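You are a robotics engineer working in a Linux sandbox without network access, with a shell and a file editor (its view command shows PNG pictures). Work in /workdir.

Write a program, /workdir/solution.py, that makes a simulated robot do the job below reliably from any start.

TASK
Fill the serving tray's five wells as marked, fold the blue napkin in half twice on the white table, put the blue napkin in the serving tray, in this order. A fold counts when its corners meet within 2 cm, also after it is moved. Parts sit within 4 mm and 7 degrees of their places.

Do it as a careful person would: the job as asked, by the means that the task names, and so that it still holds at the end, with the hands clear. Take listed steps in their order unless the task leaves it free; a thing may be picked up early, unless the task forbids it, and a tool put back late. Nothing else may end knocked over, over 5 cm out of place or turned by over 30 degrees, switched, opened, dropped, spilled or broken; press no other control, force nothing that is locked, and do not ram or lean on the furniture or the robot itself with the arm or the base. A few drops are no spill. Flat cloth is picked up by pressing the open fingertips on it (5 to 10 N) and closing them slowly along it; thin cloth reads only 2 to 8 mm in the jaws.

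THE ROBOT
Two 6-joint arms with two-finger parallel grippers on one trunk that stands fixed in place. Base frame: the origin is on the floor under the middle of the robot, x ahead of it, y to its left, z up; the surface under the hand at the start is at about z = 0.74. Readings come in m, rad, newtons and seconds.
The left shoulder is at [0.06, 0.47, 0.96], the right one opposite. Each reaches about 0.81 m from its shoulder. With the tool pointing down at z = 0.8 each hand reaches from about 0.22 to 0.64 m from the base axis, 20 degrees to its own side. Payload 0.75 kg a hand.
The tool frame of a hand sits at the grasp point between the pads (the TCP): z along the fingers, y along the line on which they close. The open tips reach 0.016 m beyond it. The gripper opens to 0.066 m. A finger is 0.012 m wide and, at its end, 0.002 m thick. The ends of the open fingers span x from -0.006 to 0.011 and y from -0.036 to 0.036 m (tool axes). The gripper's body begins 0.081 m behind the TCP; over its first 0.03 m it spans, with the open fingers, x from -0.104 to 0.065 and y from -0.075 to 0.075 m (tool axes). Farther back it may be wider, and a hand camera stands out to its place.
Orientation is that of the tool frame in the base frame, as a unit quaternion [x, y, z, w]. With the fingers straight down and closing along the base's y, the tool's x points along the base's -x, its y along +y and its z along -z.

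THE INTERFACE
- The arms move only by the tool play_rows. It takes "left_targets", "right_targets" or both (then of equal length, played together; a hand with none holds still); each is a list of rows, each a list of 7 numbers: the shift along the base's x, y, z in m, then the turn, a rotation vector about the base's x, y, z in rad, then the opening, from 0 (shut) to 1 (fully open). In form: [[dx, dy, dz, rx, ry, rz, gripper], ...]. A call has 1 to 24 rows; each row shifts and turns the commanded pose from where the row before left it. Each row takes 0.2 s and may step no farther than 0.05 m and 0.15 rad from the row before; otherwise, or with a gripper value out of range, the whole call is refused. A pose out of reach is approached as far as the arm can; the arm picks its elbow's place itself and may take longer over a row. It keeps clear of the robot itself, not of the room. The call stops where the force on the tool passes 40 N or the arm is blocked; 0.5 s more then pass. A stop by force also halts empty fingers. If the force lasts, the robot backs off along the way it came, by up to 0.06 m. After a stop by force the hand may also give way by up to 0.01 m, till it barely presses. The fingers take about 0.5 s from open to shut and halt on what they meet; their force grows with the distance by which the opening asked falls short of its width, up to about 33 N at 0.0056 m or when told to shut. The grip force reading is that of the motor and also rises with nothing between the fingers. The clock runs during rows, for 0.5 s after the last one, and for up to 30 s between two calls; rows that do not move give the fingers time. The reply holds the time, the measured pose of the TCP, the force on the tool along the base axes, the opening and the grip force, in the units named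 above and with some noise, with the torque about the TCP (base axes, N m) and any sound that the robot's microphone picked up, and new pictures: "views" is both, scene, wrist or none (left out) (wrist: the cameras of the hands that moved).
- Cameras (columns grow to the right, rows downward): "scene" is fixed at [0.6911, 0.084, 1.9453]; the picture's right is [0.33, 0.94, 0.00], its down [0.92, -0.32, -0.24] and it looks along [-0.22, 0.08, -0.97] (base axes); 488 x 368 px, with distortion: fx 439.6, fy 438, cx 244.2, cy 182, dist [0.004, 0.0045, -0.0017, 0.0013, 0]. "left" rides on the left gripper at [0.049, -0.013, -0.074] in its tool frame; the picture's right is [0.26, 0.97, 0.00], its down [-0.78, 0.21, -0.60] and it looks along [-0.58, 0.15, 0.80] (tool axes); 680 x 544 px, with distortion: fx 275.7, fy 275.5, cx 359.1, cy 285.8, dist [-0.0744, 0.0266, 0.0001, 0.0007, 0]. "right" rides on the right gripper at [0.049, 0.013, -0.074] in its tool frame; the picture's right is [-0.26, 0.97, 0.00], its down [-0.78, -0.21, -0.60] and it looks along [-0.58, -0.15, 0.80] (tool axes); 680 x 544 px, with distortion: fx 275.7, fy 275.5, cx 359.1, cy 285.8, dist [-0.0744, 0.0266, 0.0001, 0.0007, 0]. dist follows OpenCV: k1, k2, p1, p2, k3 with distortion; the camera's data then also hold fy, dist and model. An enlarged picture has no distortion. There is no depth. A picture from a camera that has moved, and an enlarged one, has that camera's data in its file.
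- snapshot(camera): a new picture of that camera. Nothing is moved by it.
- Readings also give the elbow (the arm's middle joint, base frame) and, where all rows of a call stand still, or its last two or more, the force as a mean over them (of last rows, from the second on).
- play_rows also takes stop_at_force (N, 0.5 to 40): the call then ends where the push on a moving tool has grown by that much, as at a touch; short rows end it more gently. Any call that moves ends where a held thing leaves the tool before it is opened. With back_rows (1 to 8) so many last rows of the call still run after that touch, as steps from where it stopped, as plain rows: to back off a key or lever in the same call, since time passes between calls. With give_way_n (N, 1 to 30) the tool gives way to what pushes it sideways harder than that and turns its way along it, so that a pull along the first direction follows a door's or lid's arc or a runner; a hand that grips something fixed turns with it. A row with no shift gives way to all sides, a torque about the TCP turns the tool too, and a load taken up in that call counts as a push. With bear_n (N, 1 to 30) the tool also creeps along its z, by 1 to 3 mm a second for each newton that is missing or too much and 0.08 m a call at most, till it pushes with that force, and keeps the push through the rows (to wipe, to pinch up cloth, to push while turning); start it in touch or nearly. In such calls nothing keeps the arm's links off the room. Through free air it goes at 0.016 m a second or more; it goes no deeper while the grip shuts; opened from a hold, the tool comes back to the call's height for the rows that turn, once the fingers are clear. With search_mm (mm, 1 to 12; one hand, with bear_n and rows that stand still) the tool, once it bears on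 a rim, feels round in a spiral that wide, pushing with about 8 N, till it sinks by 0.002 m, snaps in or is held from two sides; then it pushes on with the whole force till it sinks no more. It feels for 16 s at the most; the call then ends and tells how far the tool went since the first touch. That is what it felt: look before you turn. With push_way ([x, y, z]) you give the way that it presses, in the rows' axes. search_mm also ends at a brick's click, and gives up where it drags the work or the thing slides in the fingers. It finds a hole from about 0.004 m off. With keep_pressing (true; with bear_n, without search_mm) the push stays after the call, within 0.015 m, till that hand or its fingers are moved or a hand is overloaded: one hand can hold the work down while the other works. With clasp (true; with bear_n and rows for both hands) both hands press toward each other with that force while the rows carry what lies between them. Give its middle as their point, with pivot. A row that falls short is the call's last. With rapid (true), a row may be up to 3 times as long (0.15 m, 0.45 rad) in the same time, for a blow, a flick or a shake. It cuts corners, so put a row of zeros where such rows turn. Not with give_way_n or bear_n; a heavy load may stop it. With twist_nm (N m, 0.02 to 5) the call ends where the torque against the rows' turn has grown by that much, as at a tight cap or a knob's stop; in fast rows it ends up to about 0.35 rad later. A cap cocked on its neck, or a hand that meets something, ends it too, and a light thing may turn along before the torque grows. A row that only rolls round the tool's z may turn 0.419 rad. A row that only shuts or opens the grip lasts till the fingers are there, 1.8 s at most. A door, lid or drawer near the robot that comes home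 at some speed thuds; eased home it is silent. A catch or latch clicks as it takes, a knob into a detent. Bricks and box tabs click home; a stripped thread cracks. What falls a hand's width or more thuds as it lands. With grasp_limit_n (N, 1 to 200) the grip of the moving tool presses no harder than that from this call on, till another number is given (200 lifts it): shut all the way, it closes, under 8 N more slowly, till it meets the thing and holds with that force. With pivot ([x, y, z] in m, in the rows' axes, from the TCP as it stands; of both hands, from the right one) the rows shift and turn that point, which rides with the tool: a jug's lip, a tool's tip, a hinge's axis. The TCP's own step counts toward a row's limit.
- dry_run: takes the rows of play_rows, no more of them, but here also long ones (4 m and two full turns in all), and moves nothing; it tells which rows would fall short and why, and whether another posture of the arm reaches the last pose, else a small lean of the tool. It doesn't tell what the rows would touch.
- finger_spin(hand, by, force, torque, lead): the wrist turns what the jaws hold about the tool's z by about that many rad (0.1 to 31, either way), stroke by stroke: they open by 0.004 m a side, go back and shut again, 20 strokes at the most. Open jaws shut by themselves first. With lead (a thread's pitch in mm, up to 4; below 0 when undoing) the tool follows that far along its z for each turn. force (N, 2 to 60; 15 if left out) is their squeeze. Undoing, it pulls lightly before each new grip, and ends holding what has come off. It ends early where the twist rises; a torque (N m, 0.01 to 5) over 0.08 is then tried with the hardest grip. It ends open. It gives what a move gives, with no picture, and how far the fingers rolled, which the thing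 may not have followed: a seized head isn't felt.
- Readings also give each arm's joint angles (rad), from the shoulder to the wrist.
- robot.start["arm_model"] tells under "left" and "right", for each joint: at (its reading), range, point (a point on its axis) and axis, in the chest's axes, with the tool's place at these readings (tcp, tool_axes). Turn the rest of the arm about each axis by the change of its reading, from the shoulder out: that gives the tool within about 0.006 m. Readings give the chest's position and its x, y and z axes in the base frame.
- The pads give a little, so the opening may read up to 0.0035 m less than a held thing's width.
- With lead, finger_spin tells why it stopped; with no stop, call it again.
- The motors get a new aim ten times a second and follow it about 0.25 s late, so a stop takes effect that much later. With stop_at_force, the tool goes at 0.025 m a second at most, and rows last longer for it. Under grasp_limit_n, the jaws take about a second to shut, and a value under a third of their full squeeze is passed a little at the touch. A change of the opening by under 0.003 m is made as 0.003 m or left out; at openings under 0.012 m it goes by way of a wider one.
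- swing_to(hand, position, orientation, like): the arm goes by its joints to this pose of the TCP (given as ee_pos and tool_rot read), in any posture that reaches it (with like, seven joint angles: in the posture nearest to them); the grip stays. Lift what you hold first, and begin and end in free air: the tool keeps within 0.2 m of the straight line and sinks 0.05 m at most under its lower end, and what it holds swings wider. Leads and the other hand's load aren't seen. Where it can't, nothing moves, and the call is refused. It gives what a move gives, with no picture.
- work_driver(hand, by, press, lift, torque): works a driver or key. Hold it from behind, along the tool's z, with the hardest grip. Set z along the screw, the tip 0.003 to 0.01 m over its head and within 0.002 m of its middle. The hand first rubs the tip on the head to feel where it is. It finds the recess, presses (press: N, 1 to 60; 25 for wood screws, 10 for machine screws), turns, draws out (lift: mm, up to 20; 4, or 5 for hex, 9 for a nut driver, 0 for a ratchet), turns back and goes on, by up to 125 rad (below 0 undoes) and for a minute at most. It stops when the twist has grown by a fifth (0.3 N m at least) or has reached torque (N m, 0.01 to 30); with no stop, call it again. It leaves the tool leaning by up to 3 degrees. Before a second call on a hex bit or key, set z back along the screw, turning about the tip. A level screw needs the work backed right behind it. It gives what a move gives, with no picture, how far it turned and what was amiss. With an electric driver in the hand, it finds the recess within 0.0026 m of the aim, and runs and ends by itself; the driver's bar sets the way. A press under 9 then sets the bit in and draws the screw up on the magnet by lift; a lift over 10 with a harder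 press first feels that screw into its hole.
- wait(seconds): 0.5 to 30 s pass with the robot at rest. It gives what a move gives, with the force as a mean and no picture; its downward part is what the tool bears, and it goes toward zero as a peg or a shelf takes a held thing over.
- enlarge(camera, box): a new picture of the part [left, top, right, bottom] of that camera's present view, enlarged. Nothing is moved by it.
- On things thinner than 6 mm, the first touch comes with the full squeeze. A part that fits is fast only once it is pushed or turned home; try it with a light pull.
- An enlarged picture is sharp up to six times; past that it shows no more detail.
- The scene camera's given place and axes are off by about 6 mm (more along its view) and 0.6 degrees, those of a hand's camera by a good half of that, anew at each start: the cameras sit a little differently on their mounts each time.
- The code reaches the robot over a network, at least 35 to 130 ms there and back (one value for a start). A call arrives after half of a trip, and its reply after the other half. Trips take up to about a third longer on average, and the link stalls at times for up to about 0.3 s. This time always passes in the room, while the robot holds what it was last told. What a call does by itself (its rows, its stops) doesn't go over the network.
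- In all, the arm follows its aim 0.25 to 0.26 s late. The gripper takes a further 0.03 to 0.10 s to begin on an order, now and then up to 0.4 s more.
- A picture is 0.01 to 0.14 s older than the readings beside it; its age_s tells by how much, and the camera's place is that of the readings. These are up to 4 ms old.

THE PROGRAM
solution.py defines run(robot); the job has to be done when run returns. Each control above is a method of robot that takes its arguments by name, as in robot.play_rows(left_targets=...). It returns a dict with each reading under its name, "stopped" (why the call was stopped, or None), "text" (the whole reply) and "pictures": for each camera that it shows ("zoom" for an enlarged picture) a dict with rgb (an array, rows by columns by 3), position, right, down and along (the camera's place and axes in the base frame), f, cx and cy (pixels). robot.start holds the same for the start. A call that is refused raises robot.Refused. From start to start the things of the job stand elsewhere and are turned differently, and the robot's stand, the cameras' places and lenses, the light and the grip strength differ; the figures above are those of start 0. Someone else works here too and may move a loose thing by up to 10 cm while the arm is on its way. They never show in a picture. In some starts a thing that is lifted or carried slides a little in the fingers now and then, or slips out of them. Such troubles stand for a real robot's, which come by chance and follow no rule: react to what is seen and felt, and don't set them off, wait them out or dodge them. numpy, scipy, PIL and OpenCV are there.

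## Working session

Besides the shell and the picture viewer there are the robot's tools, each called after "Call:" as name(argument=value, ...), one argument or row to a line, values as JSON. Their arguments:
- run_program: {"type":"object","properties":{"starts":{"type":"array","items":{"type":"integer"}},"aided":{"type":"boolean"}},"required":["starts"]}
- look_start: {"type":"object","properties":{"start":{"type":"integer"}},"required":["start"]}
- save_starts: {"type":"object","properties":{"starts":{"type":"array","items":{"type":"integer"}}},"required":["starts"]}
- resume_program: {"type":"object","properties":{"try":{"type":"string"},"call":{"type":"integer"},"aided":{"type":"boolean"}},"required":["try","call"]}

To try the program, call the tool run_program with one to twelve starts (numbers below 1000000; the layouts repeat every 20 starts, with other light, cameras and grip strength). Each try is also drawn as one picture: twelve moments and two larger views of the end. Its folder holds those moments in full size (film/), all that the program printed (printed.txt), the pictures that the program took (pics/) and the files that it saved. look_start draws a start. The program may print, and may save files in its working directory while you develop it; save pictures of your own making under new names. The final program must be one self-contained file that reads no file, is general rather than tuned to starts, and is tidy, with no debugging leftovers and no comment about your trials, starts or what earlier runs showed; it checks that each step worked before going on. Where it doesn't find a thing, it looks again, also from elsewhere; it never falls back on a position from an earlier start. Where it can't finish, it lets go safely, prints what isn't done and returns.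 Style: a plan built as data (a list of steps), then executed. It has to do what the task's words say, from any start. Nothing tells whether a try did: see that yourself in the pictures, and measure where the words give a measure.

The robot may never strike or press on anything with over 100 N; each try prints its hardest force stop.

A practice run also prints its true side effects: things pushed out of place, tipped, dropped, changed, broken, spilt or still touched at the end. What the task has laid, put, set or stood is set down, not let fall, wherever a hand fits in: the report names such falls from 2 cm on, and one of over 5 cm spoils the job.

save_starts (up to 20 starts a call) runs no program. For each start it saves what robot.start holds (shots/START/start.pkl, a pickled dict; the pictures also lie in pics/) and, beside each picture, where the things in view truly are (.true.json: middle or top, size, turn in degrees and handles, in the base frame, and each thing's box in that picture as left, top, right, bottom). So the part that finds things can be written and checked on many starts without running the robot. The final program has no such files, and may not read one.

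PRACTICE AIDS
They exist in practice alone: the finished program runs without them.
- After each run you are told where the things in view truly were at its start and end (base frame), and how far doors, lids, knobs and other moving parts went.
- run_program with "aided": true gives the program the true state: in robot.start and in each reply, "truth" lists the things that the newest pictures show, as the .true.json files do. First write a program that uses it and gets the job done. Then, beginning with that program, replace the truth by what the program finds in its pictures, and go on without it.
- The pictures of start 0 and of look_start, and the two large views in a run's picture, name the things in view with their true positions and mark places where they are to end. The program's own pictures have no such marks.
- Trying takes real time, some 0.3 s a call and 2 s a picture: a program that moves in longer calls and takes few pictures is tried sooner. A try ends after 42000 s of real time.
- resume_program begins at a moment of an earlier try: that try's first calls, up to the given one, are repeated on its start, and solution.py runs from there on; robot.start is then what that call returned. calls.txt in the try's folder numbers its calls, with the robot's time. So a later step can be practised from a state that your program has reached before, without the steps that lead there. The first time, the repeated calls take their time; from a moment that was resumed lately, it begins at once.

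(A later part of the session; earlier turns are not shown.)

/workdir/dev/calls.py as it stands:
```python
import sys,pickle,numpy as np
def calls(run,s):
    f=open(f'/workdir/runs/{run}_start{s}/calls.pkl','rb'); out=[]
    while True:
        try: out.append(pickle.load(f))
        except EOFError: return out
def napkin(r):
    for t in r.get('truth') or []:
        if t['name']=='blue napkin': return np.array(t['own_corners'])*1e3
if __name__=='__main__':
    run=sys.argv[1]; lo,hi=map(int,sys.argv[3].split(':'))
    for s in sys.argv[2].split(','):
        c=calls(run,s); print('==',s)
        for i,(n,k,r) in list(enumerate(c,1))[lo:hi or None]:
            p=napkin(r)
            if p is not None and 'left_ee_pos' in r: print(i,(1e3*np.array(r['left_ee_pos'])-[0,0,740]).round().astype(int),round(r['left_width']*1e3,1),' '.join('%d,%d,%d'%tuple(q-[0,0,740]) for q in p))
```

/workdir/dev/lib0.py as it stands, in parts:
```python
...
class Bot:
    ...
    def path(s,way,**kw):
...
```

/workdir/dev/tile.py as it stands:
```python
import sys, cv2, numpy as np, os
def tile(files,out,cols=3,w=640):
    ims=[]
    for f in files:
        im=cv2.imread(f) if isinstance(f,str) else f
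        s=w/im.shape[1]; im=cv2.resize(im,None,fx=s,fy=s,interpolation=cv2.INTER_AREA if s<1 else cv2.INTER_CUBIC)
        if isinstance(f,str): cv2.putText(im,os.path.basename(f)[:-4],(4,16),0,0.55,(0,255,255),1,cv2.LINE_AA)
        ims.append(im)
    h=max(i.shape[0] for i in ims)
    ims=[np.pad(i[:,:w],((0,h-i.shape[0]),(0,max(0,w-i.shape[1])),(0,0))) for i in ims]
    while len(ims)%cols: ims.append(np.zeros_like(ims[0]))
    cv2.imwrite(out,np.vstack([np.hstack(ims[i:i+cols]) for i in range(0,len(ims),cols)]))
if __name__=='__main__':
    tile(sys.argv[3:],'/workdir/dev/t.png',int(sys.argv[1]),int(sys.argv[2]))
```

```bash
cd /workdir && awk '/STEP fold the napkin in half [0-9]/{p=1} p' runs/054_start147/log.txt | grep -v '^\[' | cut -c1-220; echo ------; awk '/STEP lay the/{p=1} p' runs/054_start120/log.txt | cut -c1-200
```

```text
STEP fold the napkin in half 73
    draw clear 0.0
    truth map residual [ 1.6  1.1  0.1 -0.3  0.7 -1.4 -2.4  0.6]
    bearings left 500 0.99 1.3 [ 0.5 -0.6 -0.3  3.5  0.2  1.6] [0. 0. 0.]
    bearings right 507 1.0 1.9 [ -4.2  25.7   0.2  33.9  -3.9 -37.2] [0. 0. 0.]
    pressed left [-2.1  0.6  1.9] [ 0.2  0.4 -0.2]
    pressed right [-2.5 -2.8  0.9] [-0.4  0.3  0. ]
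    pressed left [-1.9 -3.7  1.9] [-0.2 -0.2 -0.3]
    pressed right [0.8 1.2 1.1] [-0.  -0.1  0.5]
    closed left [-1.6 -4.   1.9] [-0.3 -0.3  0. ] WIDTH 2.2
    closed right [1.6 1.4 1. ] [ 0.1 -0.2  0.5] WIDTH 1.9
    NAPKIN closed [[349, 127, 741], [308, -234, 741], [630, -265, 741], [644, 98, 741]] 0.755 0.89 d03 d12 d01 d23 d02 d13 296 323 363 363 482 472
    left_y 0.045
    NAPKIN hanging [[578, 88, 773], [570, -274, 758], [574, -290, 761], [610, 69, 767]] 0.937 0.08 d03 d12 d01 d23 d02 d13 38 17 362 361 378 345
    NAPKIN laid [[518, 87, 741], [526, -275, 741], [525, -287, 741], [519, 76, 742]] 0.762 0.51 d03 d12 d01 d23 d02 d13 11 12 362 363 374 351
SPREAD fold1 375 [[-5, 369, 1], [1, 6, 1], [-1, -6, 1], [-7, 359, 2]] at [521, -257] top 0.757 0.52
    sides [-1, 179, 2, 179]
STEP take the folded napkin's open corner 93
    bearings right 215 1.0 1.4 [ 0.2 -1.3  1.1  1.9  2.9  1. ] [0. 0. 0.]
    pressed right [ 1.9 -3.   2. ] [-0.5 -0.1  0.1]
AT pinned tip off [-4, 4, 4] corners from goal [[151, 46, 1], [159, -317, 1], [157, -328, 1], [150, 36, 2]] top 0.758 w 2.2
AT open tip off [2, 0, 1] corners from goal [[151, 46, 1], [158, -317, 1], [157, -328, 1], [149, 36, 2]] top 0.76 w 55.2
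AT slid tip off [-2, -1, -1] corners from goal [[41, 36, 4], [44, -325, 1], [43, -337, 1], [38, 26, 4]] top 0.766 w 55.2
AT round tip off [1, 0, 0] corners from goal [[43, 35, 9], [44, -325, 1], [43, -337, 1], [39, 25, 10]] top 0.76 w 55.2
AT shut tip off [-1, -1, 3] corners from goal [[39, 34, 19], [44, -325, 1], [43, -337, 1], [35, 25, 18]] top 0.768 w 1.9
STEP fold the napkin in half again 104
    held [44, 29, -9]
AT seen tip off [-44, -28, 8] corners from goal [[-5, 8, 17], [1, -353, 1], [0, -364, 1], [-9, -2, 17]] top 0.768 w 1.9
    bearings right 125 0.95 1.6 [ 2.8 -1.6  1.7 -5.3 -2.6 -4.6] [0. 0. 0.]
    pressed right [ 2.9 -1.4  1.4] [-0.4  0.1 -0.4]
    closed right [-1.8 15.6  2.7] [ 1.6 -1.2  1.3] WIDTH 1.9
    NAPKIN closed [[517, 89, 756], [511, -262, 741], [509, -273, 741], [515, 78, 757]] 0.768 0.49 d03 d12 d01 d23 d02 d13 11 11 351 351 362 340
    hands 49 [-105, 7, -1] [-109.  -38.  -20.] [-77.  26.  98.]
    test lift 1.9
    hands 52 [-101, -16, -4] [-114.  -40.  -14.] [-59.  31.  81.]
    hands 56 [-99, -16, -11] [-127.  -53.   -3.] [-37.  54.  54.]
AT drawn tip off [-38, 217, 187] corners from goal [[6, 246, 200], [1, 11, 1], [0, 1, 1], [-1, 233, 205]] top 0.947 w 1.9
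    yaw 6.049393676817148 0.2692416059384023
    hands 59 [-101, -29, -9] [-118.  -34.   -1.] [-70.  21.  85.]
AT half tip off [-47, 89, 69] corners from goal [[-11, 127, 77], [1, 12, 1], [0, 2, 1], [-11, 112, 81]] top 0.828 w 1.9
    end slid -1
    hands 50 [-102, -22, 0] [-120.  -32.    5.] [-111.   18.  125.]
AT laid tip off [-45, 35, 13] corners from goal [[-19, 77, 14], [2, 9, 1], [1, -1, 1], [-8, 54, 29]] top 0.773 w 1.9
    NAPKIN opened [[514, 6, 755], [541, -59, 741], [541, -70, 741], [526, -14, 767]] 0.774 0.24 d03 d12 d01 d23 d02 d13 26 11 72 64 82 54
    NAPKIN opened [[509, 4, 755], [541, -59, 741], [542, -69, 741], [528, -19, 769]] 0.776 0.24 d03 d12 d01 d23 d02 d13 33 10 72 59 81 51
SPREAD left off 49 [[-16, -28, 33], [1, 5, 1], [-1, -5, 1], [-7, -37, 1]] at [539, -42] top 0.773 0.27
FOLD2 misses closed, open [[19, -38], [21, -26]]
TROUBLE the corners of the second fold do not meet
------
```

```bash
cd /workdir && awk '/STEP stand the salt/{p=1} /STEP stand the pepper/{p=0} p' runs/054_start154/log.txt | grep -v '^\[' | cut -c1-170 | head -70; grep STEP runs/054_start154/log.txt
```

```text
STEP stand the salt shaker in its well 54
    righting [np.float64(3.22), np.float64(3.24), np.float64(3.23), np.float64(3.53)]
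    pick lean 28.0 [614, 456, 770] [  33.   62. -126.] place lean 55.0 [591, 509, 786] [79. 51. 51.] width 0.026 
    bearings left 81 0.89 0.6 [-0.2  0.6 -0.5 -0.4  0.4  1.2] [-0.   0.2  0.1]
    ends [(0.78, 0.67, 82, 90), (1.35, 0.72, -99, 90)]
    lying sighted 0.72 [   -9.5   -63.1     0.      0.     -0.  -3141.6]
    righting [np.float64(2.26), np.float64(2.67), np.float64(2.85), np.float64(3.17)]
    pick lean 26.0 [611, 425, 766] [-28.  69. 106.] place lean 55.0 [599, 466, 786] [62. 68. 57.] width 0.026 
    bearings left 33 0.75 0.6 [ 0.7  0.2  0.2  0.5 -0.5 -1.5] [ 0.3  0.1 -0.2]
    ends [(0.15, 0.67, -98, 90), (-0.24, 0.88, 82, 90)]
    lying sighted 0.88 [ 1.6 12.3  0.  -0.   0.   9. ]
    at pick [-1, -1, 0]
    bearings left 247 0.95 1.7 [ 0.2  1.8 -1.1 -3.7  0.6  0.6] [0.1 0.6 0.1]
    tray fit 355 0.83 [ 0.2 -1.   0.   0.   0.   2.8]
    seated? butter pot 0.75 [-0.2 -0.1]
    seated? dip pot 0.78 [-0.8 -0.4]
    seated? salt shaker 0.04 [8.1 1.5]
    seated? pepper shaker 0.02 [6.4 4.9]
    seated? juice glass 0.22 [3.  1.9]
    spotted salt shaker spot_standing True 0.86 [527.1 404.1 799.5]
    spotted pepper shaker spot_standing True 0.61 [598.3 464.5 799.5]
    ends [(0.34, 0.48, -74, 90), (0.2, 0.38, 105, 90)]
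    ends [(0.28, 0.47, -71, 90), (0.26, 0.32, 109, 90)]
    spotted pepper shaker spot_lying True 0.4 [607.7 433.1 759. ]
    spotted pepper shaker spot_standing False 0.4 [631.8 308.2 825.5]
    ends [(0.01, 0.48, -2, 90), (-0.03, 0.43, 178, 90)]
    ends [(0.78, 0.44, -174, 90), (0.4, 0.46, 6, 90)]
    spotted pepper shaker spot_lying False 0.3 [625.2 583.8 753. ]
    spotted juice glass spot_standing True 0.67 [432.2 393.2 826. ]
    ends [(0.29, 0.34, -82, 61), (0.37, 0.4, 92, 87)]
    ends [(0.17, 0.39, -36, 87), (0.19, 0.37, 147, 87)]
    spotted juice glass spot_lying True 0.12 [401.6 369.2 774. ]
    spotted juice glass spot_standing False 0.21 [428.1 254.3 852. ]
    ends [(0.39, 0.49, -176, 87), (0.39, 0.47, 7, 87)]
    ends [(0.34, 0.44, -78, 87), (0.36, 0.43, 98, 87)]
    spotted juice glass spot_lying False 0.31 [470.  319.8 774. ]
    bearings left 221 0.92 0.5 [-0.1  0.1  0.1 -1.  -0.6 -1.8] [-0.   0.  -0.3]
    bearings left 165 0.99 0.9 [-0.1 -0.5  0.6 -1.1 -0.2 -2.7] [-0.  -0.2 -0.4]
    shakers [(np.float64(0.15081935194323573), 1), (np.float64(0.7773902207884745), 0)]
    grips salt shaker 2.68 lean 0.0 0.0 [-155.4 -151.9] room 26 12
    bearings left 171 0.76 0.9 [ 0.8  0.7 -0.1 -1.1 -1.4  0.4] [0.4 0.3 0.1]
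    sighted salt shaker 0.85 [0.1 1. ] [ 4.6  1.5 50.7]
    bearings left 140 0.73 0.7 [ 0.4  0.4 -0.  -0.2  0.9  2.3] [0.2 0.2 0.3]
    sighted salt shaker 0.83 [0.  0.3] [-2.3 -0.2 30.5]
    sighted salt shaker 0.0 [ 1.7 -1.5] [-3.9  1.6 30.5]
    tray fit 356 0.84 [ 0.2 -1.  -0.   0.   0.   2.8]
    seated? butter pot 0.75 [-0.2 -0.1]
    seated? dip pot 0.78 [-0.8 -0.4]
    seated? salt shaker 0.03 [6.9 6.4]
    seated? pepper shaker 0.02 [6.5 5.7]
    seated? juice glass 0.22 [-3.1 -2. ]
    spotted salt shaker spot_standing True 0.86 [527.1 404.1 799.5]
    spotted pepper shaker spot_standing True 0.46 [598.3 464.5 799.5]
    ends [(0.34, 0.48, -73, 90), (0.25, 0.38, 104, 90)]
    ends [(0.39, 0.48, -83, 90), (0.22, 0.37, 104, 90)]
    spotted pepper shaker spot_lying True 0.4 [601.8 432.3 759. ]
    spotted pepper shaker spot_standing False 0.4 [631.8 308.2 825.5]
    ends [(0.02, 0.49, -2, 90), (-0.03, 0.44, 178, 90)]
    ends [(0.73, 0.44, -174, 90), (0.42, 0.46, 6, 90)]
    spotted pepper shaker spot_lying False 0.31 [625.7 583.5 753. ]
    spotted juice glass spot_standing True 0.67 [432.2 393.2 826. ]
    ends [(0.28, 0.34, -84, 61), (0.37, 0.4, 92, 87)]
    ends [(0.17, 0.38, 25, 87), (0.19, 0.34, -169, 87)]
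    spotted juice glass spot_lying True 0.12 [401.6 369.2 774. ]
    spotted juice glass spot_standing False 0.21 [428.1 254.3 852. ]
    ends [(0.39, 0.48, -176, 87), (0.39, 0.47, 7, 87)]
    ends [(0.34, 0.44, -79, 87), (0.35, 0.43, 97, 87)]
    spotted juice glass spot_lying False 0.3 [469.8 319.9 774. ]
    bearings left 220 0.92 0.2 [-0.3  0.1 -0.1 -0.1  0.4 -0.2] [-0.1  0.  -0. ]
    bearings left 166 0.99 0.6 [-0.2 -0.3  0.5  0.4  0.4 -1.6] [-0.1 -0.1 -0.2]
STEP find the tray and its parts 0
STEP stand the butter pot in its well 5
STEP stand the dip pot in its well 25
STEP stand the salt shaker in its well 54
STEP stand the pepper shaker in its well 197
STEP stand the juice glass in its well 197
STEP fold the napkin in half 197
STEP take the folded napkin's open corner 214
STEP fold the napkin in half again 225
STEP lay the napkin in the tray 253
STEP check the filled tray 269
```

```bash
cd /workdir && cat src/d_tray_see.py
```

```text
# ---------------------------------------------------------------- seeing the tray and its parts

# The tray's frame lies on the table under its middle, with x along the row of wells and y toward that row.
TRAY_HALF = np.array([0.1495, 0.165])
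BLOCK_Y, BLOCK_TOP, RIM_TOP, FLOOR_TOP, WELL_FLOOR = 0.075, 0.032, 0.0242, 0.006, 0.018
WELL_Y, LABEL_Y, LABEL_HALF = 0.1283, 0.087, np.array([0.02235, 0.00776])
BAY_MIDDLE, BAY_HALF = np.array([0.0, -0.0415, FLOOR_TOP]), np.array([0.141, 0.115])
TRAY_BOXES = np.array([[[-0.15, 0.073, 0], [0.15, 0.165, BLOCK_TOP]], [[-0.15, -0.165, 0], [0.15, -0.156, RIM_TOP]],
                       [[-0.15, -0.165, 0], [-0.141, 0.075, RIM_TOP]], [[0.141, -0.165, 0], [0.15, 0.075, RIM_TOP]],
                       [[-0.15, -0.165, 0], [0.15, 0.165, FLOOR_TOP]]])
WELL_LOOK, SIDE_LOOK = (0.45, 0.5, 0.5, 0.0), (0.5, 0.75, 0.9, 0.5)
CORNER_SIGNS = np.array([[-1, -1], [1, -1], [1, 1], [-1, 1]])

# A part's top is a bright ring as wide as its wall, or a cap with holes; hue is log(red / green) and log(blue / green)
# there. It is held depth below its top. Its well lies behind the label with its name, which has the given look.
Part = namedtuple("Part", "name radius foot height wall holes hue contrast depth well_x well_radius label")
GLASS = Part("juice glass", 0.028, 0.0245, 0.080, 0.0024, 0, (0.05, 0.0), 0.1, 0.009, -0.11246, 0.02733, (-0.46, -0.77, -0.91, 0.4))
DIP = Part("dip pot", 0.025, 0.0215, 0.046, 0.003, 0, (-0.4, -0.3), 0.3, 0.003, -0.04316, 0.02436, (0.09, -0.54, -0.36, 0.25))
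BUTTER = Part("butter pot", 0.0215, 0.018, 0.042, 0.003, 0, (0.15, -0.9), 0.3, 0.003, 0.02012, 0.02084, (-0.64, -0.76, -0.15, 0.35))
SALT = Part("salt shaker", 0.013, 0.013, 0.0535, 0.0, 6, (0.03, 0.0), 0.4, 0.011, 0.07341, 0.01531, (-0.69, -0.91, -1.03, 0.45))
PEPPER = Part("pepper shaker", 0.013, 0.013, 0.0535, 0.0, 3, (0.03, 0.0), 0.4, 0.011, 0.12135, 0.01518, (0.6, 0.43, 0.3, 0.0))
PARTS = (BUTTER, DIP, SALT, PEPPER, GLASS)
HOLE_RING, CAP_RISE = 0.0055, 0.0012
ROLLING_WAYS = np.eye(6)[[0, 1, 5]] * [1, 1, 1, 30, 30, 30]
FAINT_MATCH, LEAST_MATCH, FAIR_MATCH, SURE_MATCH, WHITE_SHARE = 0.22, 0.3, 0.38, 0.68, 0.8


def ring(count):
    angles = np.arange(count) * 2 * np.pi / count
    return np.stack([np.cos(angles), np.sin(angles), 0 * angles], 1)


def standing(part, ground, yaw, slant=0.0):
    """The frame of the part's top when it stands at this point, slanting toward yaw."""
    axes = turn(UP * yaw) @ turn(Y * slant)
    return pose(ground + UP * part.foot * np.sin(slant) + axes[:, 2] * part.height, axes)


def lying(part, ground, yaw):
    """The frame of the part's top when it lies on its side over this point, with its top toward yaw."""
    axes = turn(UP * yaw) @ turn(Y * np.arctan2(part.height, part.radius - part.foot))
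    return pose(ground + UP * (part.radius + part.foot) / 2 + axes[:, 2] * part.height / 2, axes)


def lies(top):
    return top[2, 2] < 0.85


def box_distance(points, boxes):
    beyond = np.maximum(boxes[:, 0] - points[:, None], points[:, None] - boxes[:, 1])
    return np.linalg.norm(np.maximum(beyond, 0), axis=2).min()


def ground_height(points):
    """How high a part stands at these places in the tray's frame: on the table, in the bay, on the block or in a well."""
    on_tray = (abs(points[:, :2]) < TRAY_HALF).all(1)
    in_well = np.min([np.hypot(points[:, 0] - part.well_x, points[:, 1] - WELL_Y) for part in PARTS], 0) < 0.012
    return np.select([in_well, on_tray & (points[:, 1] > BLOCK_Y), on_tray], [WELL_FLOOR + 0.003, BLOCK_TOP, FLOOR_TOP], 0.0)


def beyond_bay(points):
    """How far these points of the tray's frame lie outside its bay."""
    return (abs(points - BAY_MIDDLE)[..., :2] - BAY_HALF).max(-1)


def propped(part, top, tray):
    """The frame of the lying part's top if, with its foot in the bay, it rests on whatever edge it reaches across."""
    local = inverse(tray) @ top
    foot, yaw = axis_points(part, local)[2], heading(local[:3, 2])
    if beyond_bay(foot) > -0.5 * part.foot:
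        return top
    underside = np.linspace([part.foot, 0, -part.height], [part.radius, 0, -0.004], 20)
    for slant in np.arange(np.arctan2(part.height, part.radius - part.foot), 0.6, -0.035):
        local = standing(part, np.r_[foot[:2], FLOOR_TOP], yaw, slant)
        if box_distance(apply(local, underside), TRAY_BOXES[:4]) > 0:
            break
    return tray @ local


def axis_points(part, top):
    """The top, middle and foot of the part."""
    return apply(top, np.outer([0, -0.5, -1], UP * part.height))


def tray_edges(eye):
    """The tray's edges as seen from this point, all in the tray's frame."""
    edges = Edges()
    for part in PARTS:
        edges += Edges.circle([part.well_x, WELL_Y, BLOCK_TOP], part.well_radius, WELL_LOOK, 24)
        corners = np.c_[[part.well_x, LABEL_Y] + CORNER_SIGNS * LABEL_HALF, [BLOCK_TOP] * 4]
        for index, count in enumerate((11, 4, 11, 4)):
            edges += Edges.line(corners[index], corners[(index + 1) % 4], part.label, count)
    x, y = TRAY_HALF
    corners = np.array([[-x, -y], [x, -y], [x, BLOCK_Y], [x, y], [-x, y], [-x, BLOCK_Y]])
    for start, end in zip(corners, np.roll(corners, -1, 0)):
        facing = np.cross([*(end - start), 0], UP)[:2] @ (eye[:2] - start) > 0
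        height = 0 if facing else BLOCK_TOP if min(start[1], end[1]) >= BLOCK_Y else RIM_TOP
        edges += Edges.line([*start, height], [*end, height], SIDE_LOOK, int(np.linalg.norm(end - start) / 0.008))
    return edges


def spot_tray(view):
    """The tray's frame, roughly: where its brown shape and its two coloured labels match the picture best."""
    plan = Map(view, (0.0, -0.6), (1.1, 0.85), TABLE_Z + RIM_TOP, 0.005)
    red, green, blue = np.moveaxis(np.log(plan.shade + 0.03), -1, 0)
    brown = np.clip((red - blue - 0.15) / 0.15, 0, 1) * (green < -0.6) * (red > green)
    layers = np.dstack([brown, blue > -0.4, green - red > 0.25, (green - blue > 0.5) & (green > -0.8)]).astype(np.float32)
    offsets = np.arange(-48, 49) * plan.cell
    options = []
    for yaw in np.radians(np.arange(0, 360, 4)):
        local = (grid(offsets, offsets, [0]) @ turn(UP * yaw)).reshape(len(offsets), len(offsets), 3)[..., :2]
        beyond = (abs(local) - TRAY_HALF).max(-1)
        labels = [(abs(local - [part.well_x, LABEL_Y]) < LABEL_HALF + 0.002).all(-1) for part in (DIP, BUTTER)]
        shapes = [beyond < 0, (beyond > 0) & (beyond < 0.02), *labels]
        template = np.dstack([shape * weight / shape.sum() for shape, weight in zip(shapes, (3, 1, 0.6, 0.6))])
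        _, score, _, cell = cv2.minMaxLoc(cv2.matchTemplate(layers, template.astype(np.float32), cv2.TM_CCORR))
        options.append((score, yaw, plan.place(np.add(cell, 48))[0]))
    _, yaw, middle = max(options, key=lambda option: option[0])
    return flat(middle, yaw)


def fit_tray(view, frame):
    """The tray's frame from a rough one, and how far the scene camera has to be moved for its size to be right.

    None if the tray is not there.
    """
    camera = inverse(frame) @ view.camera
    edges, shifts = tray_edges(camera[:3, 3]), np.arange(-0.018, 0.0181, 0.003)
    rough = best_camera(view, edges, camera, np.zeros(3), grid(shifts, shifts, [0], [0], [0], 4 * shifts), 3)
    steps = np.c_[np.eye(6)[:, [0, 1, 5]] * [0.01, 0.01, 0.05], np.r_[0.015 * unit(rough[:3, 3]), 0, 0, 0]]
    fit = Fit(view, lambda x: edges, lambda x: nudged(rough, steps @ x, np.zeros(3)), np.zeros(4), (5, 3, 3))
    note("tray fit", fit.count, round(fit.share, 2), 1e3 * steps @ fit.x)
    if fit.share < 0.45:
        return None
    frame = view.camera @ inverse(nudged(rough, steps[:, :3] @ fit.x[:3], np.zeros(3)))
    return frame, frame[:3, :3] @ steps[:3, 3] * fit.x[3]


def circle_colours(view, frame, steps, radii, count):
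    """The log colours on circles round the frame's origin after each of the steps, and where the second is in view."""
    circles = (np.reshape(radii, (-1, 1, 1)) * ring(count)).reshape(-1, 3) @ frame[:3, :3].T
    points = frame[:3, 3] + steps[:, None, :3] + circles + np.cross(steps[:, None, 3:], circles)
    pixels = view.project(points).reshape(len(steps), len(radii), count, 2)
    return np.log(view.colour(pixels) + 8), view.sees(pixels[:, 1])


def top_match(view, part, frame, steps, width):
    """How well the picture shows the part's top after each of these steps from the frame at its middle; 1 is best.

    The top is lighter than what lies beside it, unless that is white.
    """
    radii = part.radius + np.array([-width, width, width - part.wall, -width - part.wall][:4 if part.wall else 2])
    colours, seen = circle_colours(view, frame, steps, radii, 36)
    hues = colours[:, 0, :, ::2] - colours[:, 0, :, 1:2]
    light = colours[..., 1:].mean(-1) if part.hue[1] > -0.1 else colours[..., 1]
    rises = (light[:, ::2] - light[:, 1::2]) * np.where(colours[:, 1::2].min(-1) > np.log(WHITE_SHARE * view.white), -1, 1)
    rise = np.maximum(np.tanh(rises / part.contrast), -0.4).mean(1)
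    return (rise * np.exp(-((hues - part.hue) ** 2).sum(-1) / 0.3) * seen).sum(1) / np.maximum(seen.sum(1), 22)


def outline(view, part, frame, count=48):
    """Points round the part as the camera sees it with its top at the frame, and the directions that lead out of it."""
    rims = apply(frame, np.r_[part.radius * ring(32), part.foot * ring(32) - UP * part.height])
    hull = rims[cv2.convexHull(view.project(rims).astype(np.float32), returnPoints=False)[:, 0]]
    hull = np.r_[hull, hull[:1]]
    ways = np.r_[0, np.cumsum(np.linalg.norm(np.diff(view.project(hull), axis=0), axis=1))]
    points = np.stack([np.interp(np.arange(count) * ways[-1] / count, ways, values) for values in hull.T], 1)
    return points, unit(np.cross(np.roll(points, -1, 0) - np.roll(points, 1, 0), points - view.camera[:3, 3]))


def stepped(points, frame, steps):
    """The points after each of these small steps of the frame."""
    return points + steps[:, None, :3] + np.cross(steps[:, None, 3:], points - frame[:3, 3])


def outline_colours(view, part, frame, steps, width):
    """The log colours just inside and just outside the part's outline after each of the steps, and which are in view."""
    points, outward = outline(view, part, frame)
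    pixels = [view.project(stepped(points, frame, steps) + side * width * outward) for side in (-1, 1)]
    return *(np.log(view.colour(each) + 8) for each in pixels), view.sees(pixels[1])


def outline_match(view, part, frame, steps, width):
    """How well the picture shows the part's outline after each of the steps, against any background."""
    inner, outer, seen = outline_colours(view, part, frame, steps, 0.7 * width)
    return (np.tanh(np.linalg.norm(inner - outer, axis=-1) / 0.5) * seen).sum(1) / np.maximum(seen.sum(1), 24)


def shows_top(view, part, top):
    """Whether the camera sees enough of the part's top to place it; a cap that is seen nearly edge-on does not do."""
    return part.wall or unit(view.camera[:3, 3] - top[:3, 3]) @ top[:3, 2] > 0.4


def close_match(view, part, frame, steps, width):
    """Like top_match, but from near by: by both edges of a rim, or by the holes in a cap."""
    if part.wall:
        radii = part.radius + 0.45 * np.array([width, -width] * 2) - [0, 0, part.wall, part.wall]
        colours, _ = circle_colours(view, frame, steps, radii, 48)
        return np.tanh(np.linalg.norm(colours[:, ::2] - colours[:, 1::2], axis=-1) / (2 * part.contrast)).mean((1, 2))
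    colours, _ = circle_colours(view, frame @ pose(UP * CAP_RISE), steps, HOLE_RING + np.array([0, -0.002, 0.002]), 48)
    light = colours.mean(-1)
    dark = np.tanh((light[:, 1:].min(1) - light[:, 0]) / 0.5)
    dark -= np.maximum(np.roll(dark, 3, 1), np.roll(dark, -3, 1)).clip(0)
    return dark.clip(0).reshape(len(steps), part.holes, -1).mean(1).max(1)


def hue_match(view, part, colours):
    """Near 1 for those of the log colours that have the hue of the part's side."""
    colours = colours - np.log(view.whites + 8)
    return np.exp(-((colours[..., ::2] - colours[..., 1:2] - part.hue) ** 2).sum(-1) / (0.1 + 0.3 * np.dot(part.hue, part.hue)))


def side_points(view, part, top, angles, depths):
    """Points on the part's side, at these angles from where it faces the camera and these depths below its top."""
    facing = heading(apply(inverse(top), view.camera[:3, 3]))
    return apply(top, [part.foot * level(facing + angle) - UP * depth for angle in angles for depth in depths])


def side_match(view, part, frame, steps, width):
    """How well the picture shows the lying part after each of the steps: by its hue, its outline and a shaker's cap."""
    inner, outer, _ = outline_colours(view, part, frame, steps, width + 0.002)
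    change = inner - outer - 0.85 * (inner - outer).mean(-1, keepdims=True)
    depths = np.r_[0.003, 0.006, np.linspace(0.3, 0.85, 4) * part.height]
    points = side_points(view, part, frame, np.linspace(-0.8, 0.8, 5), depths)
    colours = np.log(view.colour(view.project(stepped(points, frame, steps))) + 8).reshape(len(steps), 5, -1, 3)
    score = np.sqrt(hue_match(view, part, colours).mean((1, 2)))
    score *= (np.tanh(np.linalg.norm(change, axis=-1) / 0.2) * np.sqrt(hue_match(view, part, inner))).mean(1)
    if part.holes:
        light = np.quantile(colours[..., 1], 0.3, axis=1) - np.log(view.white)
        cap, side = light[:, :2].mean(1), light[:, 2:].mean(1)
        apart = np.tanh((side + 0.65) / 0.25)
        score *= (0.8 + 0.2 * np.tanh(np.sign(apart) * (side - cap) / 0.3)) * (0.5 + 0.5 * abs(apart))
    return score


def refine_top(view, part, frame, ways, reach, match=top_match):
    """The frame of the part's top, sought up to reach along each of the ways (steps of length 1), and its match."""
    for spacing, width in ((0.0015 if match is top_match else 0.001, 0.0014), (0.0004, 0.001), (0.00015, 0.0008)):
        offsets = spacing * np.arange(-round(reach / spacing), round(reach / spacing) + 1)
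        steps = grid(*[offsets] * len(ways)) @ ways
        scores = match(view, part, frame, steps, width)
        frame, reach = nudged(frame, steps[scores.argmax()]), spacing
    return frame, scores.max()


def side_light(views, part, top):
    """How light the part's side is, from the pictures that show it; lying, it is better lit and gleams along its middle."""
    lights, weights = [], []
    for view in views:
        eye = apply(inverse(top), view.camera[:3, 3])
        angles = (-0.7, 0.7) if lies(top) else (0.0,)
        pixels = view.project(side_points(view, part, top, angles, np.linspace(0.02, 0.04, 6)))
        lights.append(view.colour(pixels)[:, 2].reshape(-1, 6).mean(1).min() / view.white / len(angles))
        weights.append(view.sees(pixels).all() * np.clip((np.hypot(*eye[:2]) - part.radius) / np.linalg.norm(eye), 0, 0.37))
    return np.average(lights, weights=np.square(weights) + 1e-9)


def cap_contrast(view, part, top):
    """How much a shaker's side just below its top differs from that farther down, as it does at the cap."""
    points = side_points(view, part, top, np.linspace(-0.9, 0.9, 7), (0.0035, 0.006, 0.013, 0.016))
    light = np.log(view.colour(view.project(points))[:, 1] + 8).reshape(7, 2, 2).mean(2)
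    return np.median(abs(light[:, 0] - light[:, 1]))


def refine_lying(view, part, top, tray, reach):
    """The frame of the top of the part that lies about there, and its match.

    Its taper or its cap tells its ends apart; the cap counts for less the more it is seen end-on.
    """
    ends, options = axis_points(part, top), []
    reversed_top = lying(part, np.r_[ends[1, :2], ends[:, 2].min() - part.foot], heading(-top[:3, 2]))
    for guess, doubt in ((top, 0.0), (reversed_top, abs(unit(view.camera[:3, 3] - ends[1]) @ top[:3, 2]))):
        for _ in range(4):
            guess, match = refine_top(view, part, guess, ROLLING_WAYS, reach, side_match)
            resting = propped(part, guess, tray)
            if abs(resting[2, 2] - guess[2, 2]) < 0.06:
                break
            guess = resting
        fine, fit = refine_top(view, part, guess, ROLLING_WAYS, 0.003, outline_match)
        if part.holes:
            fit = cap_contrast(view, part, guess) + cap_contrast(view, part, fine) - doubt
        options.append((fit, fine, match))
    note("ends", [(round(float(e), 2), round(float(m), 2), round(np.degrees(heading(t[:3, 2]))), round(np.degrees(np.arccos(t[2, 2])))) for e, t, m in options])
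    return max(options, key=lambda option: option[0])[1], max(option[2] for option in options)


def spot_standing(view, part, tray, places):
    """The frame of the part's top where it seems most to stand at one of the places, and its match."""
    off_rim = abs((abs(apply(inverse(tray), places)[:, :2]) - TRAY_HALF).max(1) + 0.0045) > 0.0045 + 0.7 * part.foot
    frame, steps = pose(UP * part.height), np.c_[places, 0 * places][off_rim]
    scores = np.concatenate([top_match(view, part, frame, chunk, 0.0015) for chunk in np.array_split(steps, 20)])
    top, match = refine_top(view, part, nudged(frame, steps[scores.argmax()]), np.eye(6)[:2], 0.003)
    return top, (match + scores.max()) / 2


def spot_lying(view, part, tray, places):
    """The same for a part that lies on its side; its match is lowered to compare with that of a standing one."""
    colours = np.log(view.colour(view.project(places + UP * part.radius), 3) + 8)
    places = places[np.argsort(-hue_match(view, part, colours))[:max(1, (hue_match(view, part, colours) > 0.4).sum())]]
    guesses, middle = [], view.on_plane(view.size / 2, TABLE_Z)[0]
    for yaw in np.radians(np.arange(0, 360, 15)):
        chunks = np.array_split(np.c_[places - middle, 0 * places], len(places) // 500 + 1)
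        scores = np.concatenate([side_match(view, part, lying(part, middle, yaw), chunk, 0.002) for chunk in chunks])
        guesses.append((scores.max(), places[scores.argmax()], yaw))
    options = [refine_lying(view, part, lying(part, place, yaw), tray, 0.005)
               for _, place, yaw in sorted(guesses, key=lambda guess: -guess[0])[:2]]
    top, match = max(options, key=lambda option: option[1])
    return top, match - (0.18 if part.wall else 0.08)


def spot_part(view, part, tray, others, mistakes):
    """The frame of the part's top on or near the tray, clear of the tops of the others; None if it is not seen.

    A find outside the bay counts for less, and so does one that is like an earlier mistake.
    """
    best = (LEAST_MATCH, None)
    for in_bay in (True, False):
        for spot, spacing in ((spot_standing, 0.002), (spot_lying, 0.004)):
            offsets = np.arange(-0.24, 0.24, spacing)
            places = grid(offsets, offsets, [0])
            places = places[(beyond_bay(places) < -0.5 * part.foot) == in_bay]
            places = apply(tray, places + np.outer(ground_height(places), UP))
            for other, top in others.items():
                for point in axis_points(other, top)[:, :2]:
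                    places = places[np.linalg.norm(places[:, :2] - point, axis=1) > 0.9 * (part.radius + other.radius)]
            top, match = spot(view, part, tray, places)
            local = inverse(tray) @ top
            beyond = beyond_bay(axis_points(part, local))
            match -= 0.1 * (beyond.max() > 0.004 if local[2, 2] < 0.15 else beyond[2] > -0.5 * part.foot)
            match -= 0.15 * sum(lies(each) == lies(top) and np.linalg.norm(gap(each, local)[:2]) < 0.01 for each in mistakes)
            note("spotted", part.name, spot.__name__, in_bay, round(match, 2), 1e3 * top[:3, 3])
            best = max(best, (match, top), key=lambda option: option[0])
            if best[0] > SURE_MATCH:
                return best[1]
    return best[1]
```

```bash
cd /workdir && cat dev/pic2.py | head -30; sed -n '/STEP stand the dip/,/STEP stand the salt/p' runs/054_start154/log.txt | grep -vE 'spotted|seated\?|ends|bearings' | cut -c1-150; sed -n '/STEP stand the salt/,$p' runs/054_start154/log.txt | grep -E '^\[|lying|pick' | head -16 | cut -c1-150
```

```text
"""usage: pic2.py COLS WIDTH run:starts:kind:call,call ... (pictures by my call number, nearest at or after)"""
import sys, glob, os, cv2, numpy as np; sys.path.insert(0,'/workdir/dev')
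from tile import tile
from calls import calls
def files(run,s,kind):
    d=f'/workdir/runs/{run}_start{s}/pics/'
    ids=sorted({int(os.path.basename(x).split('_')[0]) for x in glob.glob(d+'*.png')})[1:]
    withpics=[i for i,(n,k,r) in enumerate(calls(run,s),1) if n in('snapshot','enlarge') or k.get('views') not in (None,'none')]
    if len(ids)!=len(withpics): print('count mismatch',len(ids),len(withpics))
    return {c:f for c,i in zip(withpics,ids) for f in [f'{d}{i:03d}_{kind}.png'] if os.path.exists(f)}
if __name__=='__main__':
    ims=[]
    for a in sys.argv[3:]:
        run,starts,kind,idx=a.split(':')
        for s in starts.split(','):
            fs=files(run,s,kind)
            for i in map(int,idx.split(',')):
                c=min(x for x in fs if x>=i) if i>=0 else sorted(fs)[i]
                im=cv2.LUT(cv2.imread(fs[c]),((np.arange(256)/255)**0.8*255).astype('uint8')); cv2.putText(im,f's{s} {c} {kind}',(4,24),0,0.8*im.shape[1]/680,(0,255,255),2,cv2.LINE_AA); ims.append(im)
    tile(ims,'/workdir/dev/t.png',int(sys.argv[1]),int(sys.argv[2]))
STEP stand the dip pot in its well 25
    grips dip pot 2.62 lean 8.0 1.0 [ -87.  -104.6] room 27 13
[26] t=60.2 (100) | l [466.2 491.5 829. ] e[0.7 0.3 1.4] F[ 1. -1.  3.] w65.1 
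    sighted dip pot 0.86 [-0.5  0.8] [ 0.2  0.1 39.8]
[27] t=61.5 (102) | l [465.1 491.6 813. ] e[-0.3 -0.1  0.4] F[ 2. -1.  3.] w65.1 
    sighted dip pot 0.77 [-0.4  0. ] [-0.1 -0.3 24.2]
    sighted dip pot 0.7 [-0.1  0.3] [-0.3 -0.5 24.2]
[28] t=62.9 (102) | l [464.7 492.6 787.2] e[-0.8  0.8 -1.3] F[-0.  0.  3.] w65.1 
[29] t=64.6 (105) | l [464.2 492.7 786.7] e[-0.5  0.1 -0.5] F[-1. -0.  6.] w46.5 
    sighted dip pot 0.74 [-1.3 -0.4] [ 0.1  0.6 -1.9]
    off centre dip pot 0.003 [ 2.2 -0.1 -2. ]
[30] t=68.0 (109) | l [574.7 269.6 831.1] e[ 0.2 -0.5  0.4] F[-2.  1.  2.] w47.6 
    in hand 0.38 0.71 [  -0.5   -0.6   -9.2  127.9 -115.6   -4.5]
    NOT SEATED the dip pot or the tray has moved
[31] t=69.2 (111) | l [576.2 268.9 858.3] e[ 1.  -0.5 -2.8] F[ 1. -1. -6.] w47.6 
[33] t=72.6 (116) | l [594.3 506.2 824.5] e[-0.2  2.3 -2.1] F[-3.  0.  1.] w47.6 
[34] t=73.8 (117) | l [595.3 503.  800.3] e[ 0.8 -1.   1.6] F[1. 1. 2.] w47.6 
[35] t=76.0 (120) | l [595.3 503.5 798.7] e[ 0.   0.5 -1.6] F[0. 1. 5.] w47.6 
[36] t=77.3 (121) | l [595.1 502.4 798.5] e[-0.2 -1.1 -0.2] F[-6.  1.  0.] w66.0 
[37] t=78.7 (123) | l [596.2 496.  856.7] e[ 2.9 -1.7  3.6] F[ 1.  0. -4.] w66.0 
[38] t=83.3 (125) | l [ 243.3  556.9 1004.9] e[ 2.8 -3.   5. ] F[5. 1. 2.] w66.0 | r [ 238.9 -499.9  999. ] e[-1.1  0.1 -1. ] F[ 3. -2.  2.] w66.0 
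    tray fit 368 0.86 [-0.8  1.2 -0.4  0.   0.   0.7]
[41] t=93.1 (140) | l [524.7 419.6 910.3] e[ 2.4 -3.5  5.3] F[-10.   1.  -1.] w66.0 
[42] t=96.0 (143) | l [509.9 363.7 903.4] e[-2.5 -0.4 -1.5] F[-6.  1. -0.] w66.0 
    shakers [(np.float64(0.15159174510659626), 1), (np.float64(0.4286221067110697), 0)]
    grips dip pot 2.5 lean 8.0 1.0 [161.5 162.9] room 12 13
[43] t=103.1 (150) | l [597.6 503.9 833.8] e[ 3.6 -3.3  6.2] F[ 2. -0.  3.] w66.0 
    sighted dip pot 0.82 [-0.5  1. ] [ 3.1 -4.1 44.1]
[44] t=104.3 (151) | l [593.6 507.7 812.2] e[-0.3 -0.4 -0.5] F[-2. -1.  2.] w66.0 
    sighted dip pot 0.68 [-1.9  0.1] [-0.5 -0.3 23.4]
    sighted dip pot 0.67 [-1.8  0.1] [-0.6 -0.3 23.4]
[45] t=105.5 (152) | l [591.2 508.1 788.9] e[-1.8 -0.   0.2] F[-6.  0.  2.] w66.0 
[46] t=107.2 (155) | l [592.2 507.4 789. ] e[ 1.  -0.7  0.1] F[-10.  -1.   3.] w47.4 
    sighted dip pot 0.72 [ 0.9 -0.6] [-1.   0.2  0.5]
    off centre dip pot 0.003 [ 3.5 -0.   0.5]
[47] t=110.2 (159) | l [574.9 268.1 836.7] e[ 1.7 -5.   3.7] F[-13.   5.  -0.] w47.4 
    in hand 0.76 0.77 [-0.1  0.1 -0.3 -6.6 -9.1  0.2]
    foot dip pot [ 3.3 -6.7 21.4]
[48] t=111.4 (160) | l [572.6 274.4 832. ] e[ 0.1  0.8 -1.1] F[15. -6. -3.] w47.4 
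[49] t=112.5 (162) | l [570.7 274.4 825.1] e[-1.8  0.9 -0.9] F[-10.   3.   1.] w47.4 
    in hand 0.76 0.77 [  0.    0.    0.1 -13.3 -18.2   0.2]
    foot dip pot [-2.4  1.1 10.1]
[50] t=113.9 (164) | l [572.7 274.  822.2] e[0.4 0.2 1. ] F[-5.  2.  1.] w47.4 
    in hand 0.76 0.77 [  0.    0.    0.1 -11.1 -15.1   0.1]
    foot dip pot [0.7 0.1 7. ]
[51] t=115.6 (167) | l [572.6 272.9 810.5] e[ 0.3 -0.9  0.4] F[-8.  2.  2.] w47.4 
    in hand 0.74 0.75 [ 0.   0.   0.4 -3.7 -5.1  0.1]
    foot dip pot [ 1.4 -1.1 -3.9]
[52] t=117.1 (169) | l [572.1 274.2 802.7] e[0.1 0.4 0.6] F[-6.  1.  2.] w47.4 
    reached [  0.1   0.3 -12.4]
[53] t=119.2 (171) | l [572.  274.  802.7] e[-0.1 -0.2  0. ] F[-2.  1.  0.] w58.4 
[54] t=120.5 (173) | l [574.8 273.  850. ] e[ 2.6 -1.4  2.4] F[-1.  0. -4.] w58.4 
STEP stand the salt shaker in its well 54
    pick lean 28.0 [614, 456, 770] [  33.   62. -126.] place lean 55.0 [591, 509, 786] [79. 51. 51.] width 0.026 
[55] t=127.7 (178) | l [605.2 402.5 882.8] e[ 2.3 -2.5  4.9] F[-9. -1.  1.] w49.5 
[56] t=130.7 (181) | l [616.6 454.1 826.1] e[ 2.5 -1.8  5. ] F[ 3. -1.  3.] w43.5 
    lying sighted 0.72 [   -9.5   -63.1     0.      0.     -0.  -3141.6]
    pick lean 26.0 [611, 425, 766] [-28.  69. 106.] place lean 55.0 [599, 466, 786] [62. 68. 57.] width 0.026 
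[57] t=138.2 (188) | l [613.3 427.4 879.7] e[ 1.6 -2.4  1.8] F[19. -3. -0.] w43.5 
[58] t=140.2 (190) | l [612.8 422.6 820.7] e[ 1.9 -2.8  3.9] F[3. 1. 2.] w43.5 
    lying sighted 0.88 [ 1.6 12.3  0.  -0.   0.   9. ]
[59] t=141.5 (191) | l [613.  435.6 794.2] e[ 0.8 -1.8  2.3] F[ 2. -1.  2.] w43.5 
[60] t=142.9 (192) | l [611.2 436.7 765.8] e[-1.  -0.7 -0.1] F[-8.  1.  4.] w43.5 
    at pick [-1, -1, 0]
[61] t=144.6 (194) | l [612.4 436.4 765.5] e[ 0.2 -1.  -0.4] F[-7.  1.  4.] w25.3 
[62] t=148.2 (198) | l [599.1 465.  826.7] e[-0.1 -1.5  1.1] F[ 1. -0.  2.] w25.3 
[63] t=149.4 (199) | l [600.2 466.2 800.2] e[ 1.  -0.2  2.6] F[2. 1. 1.] w25.3 
[64] t=151.6 (201) | l [598.2 465.7 785.7] e[ -1.9  -0.5 -14.5] F[-3. -1.  3.] w25.3 
[65] t=153.3 (202) | l [599.5 466.9 785.4] e[ 1.3  1.2 -0.3] F[-1. -0. -0.] w47.6 
```

```bash
cd /workdir && cat dev/calls.py; python3 - <<'E'
import sys; sys.path.insert(0,'dev')
from calls import *
for run,s,name in (('054',154,'salt'),('054',125,'butter')):
    C=calls(run,s); last=None
    for i,(n,k,r) in enumerate(C):
        t=next((t for t in r.get('truth') or [] if name in t['name'] and 'tilt' in t),None)
        if t:
            cur=(tuple(round(x*200) for x in t['centre']),round(t['tilt']/5))
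            if cur!=last: print(s,i+1,n,t['centre'],t['tilt'],t.get('yaw')); last=cur
E
```

```text
import sys,pickle,numpy as np
def calls(run,s):
    f=open(f'/workdir/runs/{run}_start{s}/calls.pkl','rb'); out=[]
    while True:
        try: out.append(pickle.load(f))
        except EOFError: return out
def napkin(r):
    for t in r.get('truth') or []:
        if t['name']=='blue napkin': return np.array(t['own_corners'])*1e3
if __name__=='__main__':
    run=sys.argv[1]; lo,hi=map(int,sys.argv[3].split(':'))
    for s in sys.argv[2].split(','):
        c=calls(run,s); print('==',s)
        for i,(n,k,r) in list(enumerate(c,1))[lo:hi or None]:
            p=napkin(r)
            if p is not None and 'left_ee_pos' in r: print(i,(1e3*np.array(r['left_ee_pos'])-[0,0,740]).round().astype(int),round(r['left_width']*1e3,1),' '.join('%d,%d,%d'%tuple(q-[0,0,740]) for q in p))
154 1 play_rows [0.621, 0.4, 0.773] 0 -174.0
154 33 play_rows [0.624, 0.431, 0.76] 90 172.0
154 62 play_rows [0.61, 0.447, 0.814] 170 -170.0
154 63 play_rows [0.612, 0.447, 0.789] 171 -170.0
154 64 play_rows [0.61, 0.446, 0.775] 171 -170.0
154 65 play_rows [0.609, 0.451, 0.773] 180 -170.0
125 1 play_rows [0.57, 0.317, 0.767] 0 81.0
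125 10 play_rows [0.35, 0.434, 0.809] 0 93.0
125 11 play_rows [0.352, 0.432, 0.803] 0 94.0
125 12 play_rows [0.352, 0.432, 0.798] 0 94.0
125 13 play_rows [0.352, 0.432, 0.797] 0 94.0
125 14 play_rows [0.353, 0.431, 0.795] 1 94.0
125 15 play_rows [0.352, 0.434, 0.794] 0 93.0
125 16 play_rows [0.354, 0.432, 0.788] 1 94.0
125 17 play_rows [0.351, 0.433, 0.783] 16 93.0
125 18 play_rows [0.353, 0.432, 0.798] 17 94.0
125 19 play_rows [0.356, 0.433, 0.793] 17 93.0
125 20 play_rows [0.356, 0.432, 0.82] 17 93.0
125 22 play_rows [0.571, 0.332, 0.814] 13 80.0
125 23 play_rows [0.571, 0.332, 0.787] 13 80.0
125 24 play_rows [0.571, 0.332, 0.773] 13 80.0
125 25 play_rows [0.574, 0.329, 0.767] 0 82.0
125 37 play_rows [0.353, 0.435, 0.817] 1 91.0
125 38 play_rows [0.351, 0.431, 0.804] 1 93.0
125 39 play_rows [0.352, 0.431, 0.799] 1 93.0
125 40 play_rows [0.352, 0.432, 0.787] 2 93.0
125 41 play_rows [0.355, 0.432, 0.783] 15 93.0
125 42 play_rows [0.348, 0.431, 0.798] 15 94.0
125 43 play_rows [0.348, 0.432, 0.828] 15 94.0
125 45 play_rows [0.571, 0.335, 0.82] 10 92.0
125 46 play_rows [0.568, 0.334, 0.788] 11 91.0
125 47 play_rows [0.568, 0.334, 0.774] 11 91.0
125 48 play_rows [0.561, 0.332, 0.767] 0 91.0
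125 60 play_rows [0.352, 0.427, 0.814] 1 91.0
125 61 play_rows [0.349, 0.431, 0.803] 1 90.0
125 62 play_rows [0.352, 0.432, 0.799] 1 91.0
125 63 play_rows [0.351, 0.429, 0.796] 1 92.0
125 66 play_rows [0.353, 0.43, 0.789] 1 93.0
125 67 play_rows [0.351, 0.431, 0.783] 16 91.0
125 180 play_rows [0.353, 0.43, 0.779] 0 90.0
125 181 play_rows [0.359, 0.426, 0.785] 39 88.0
```

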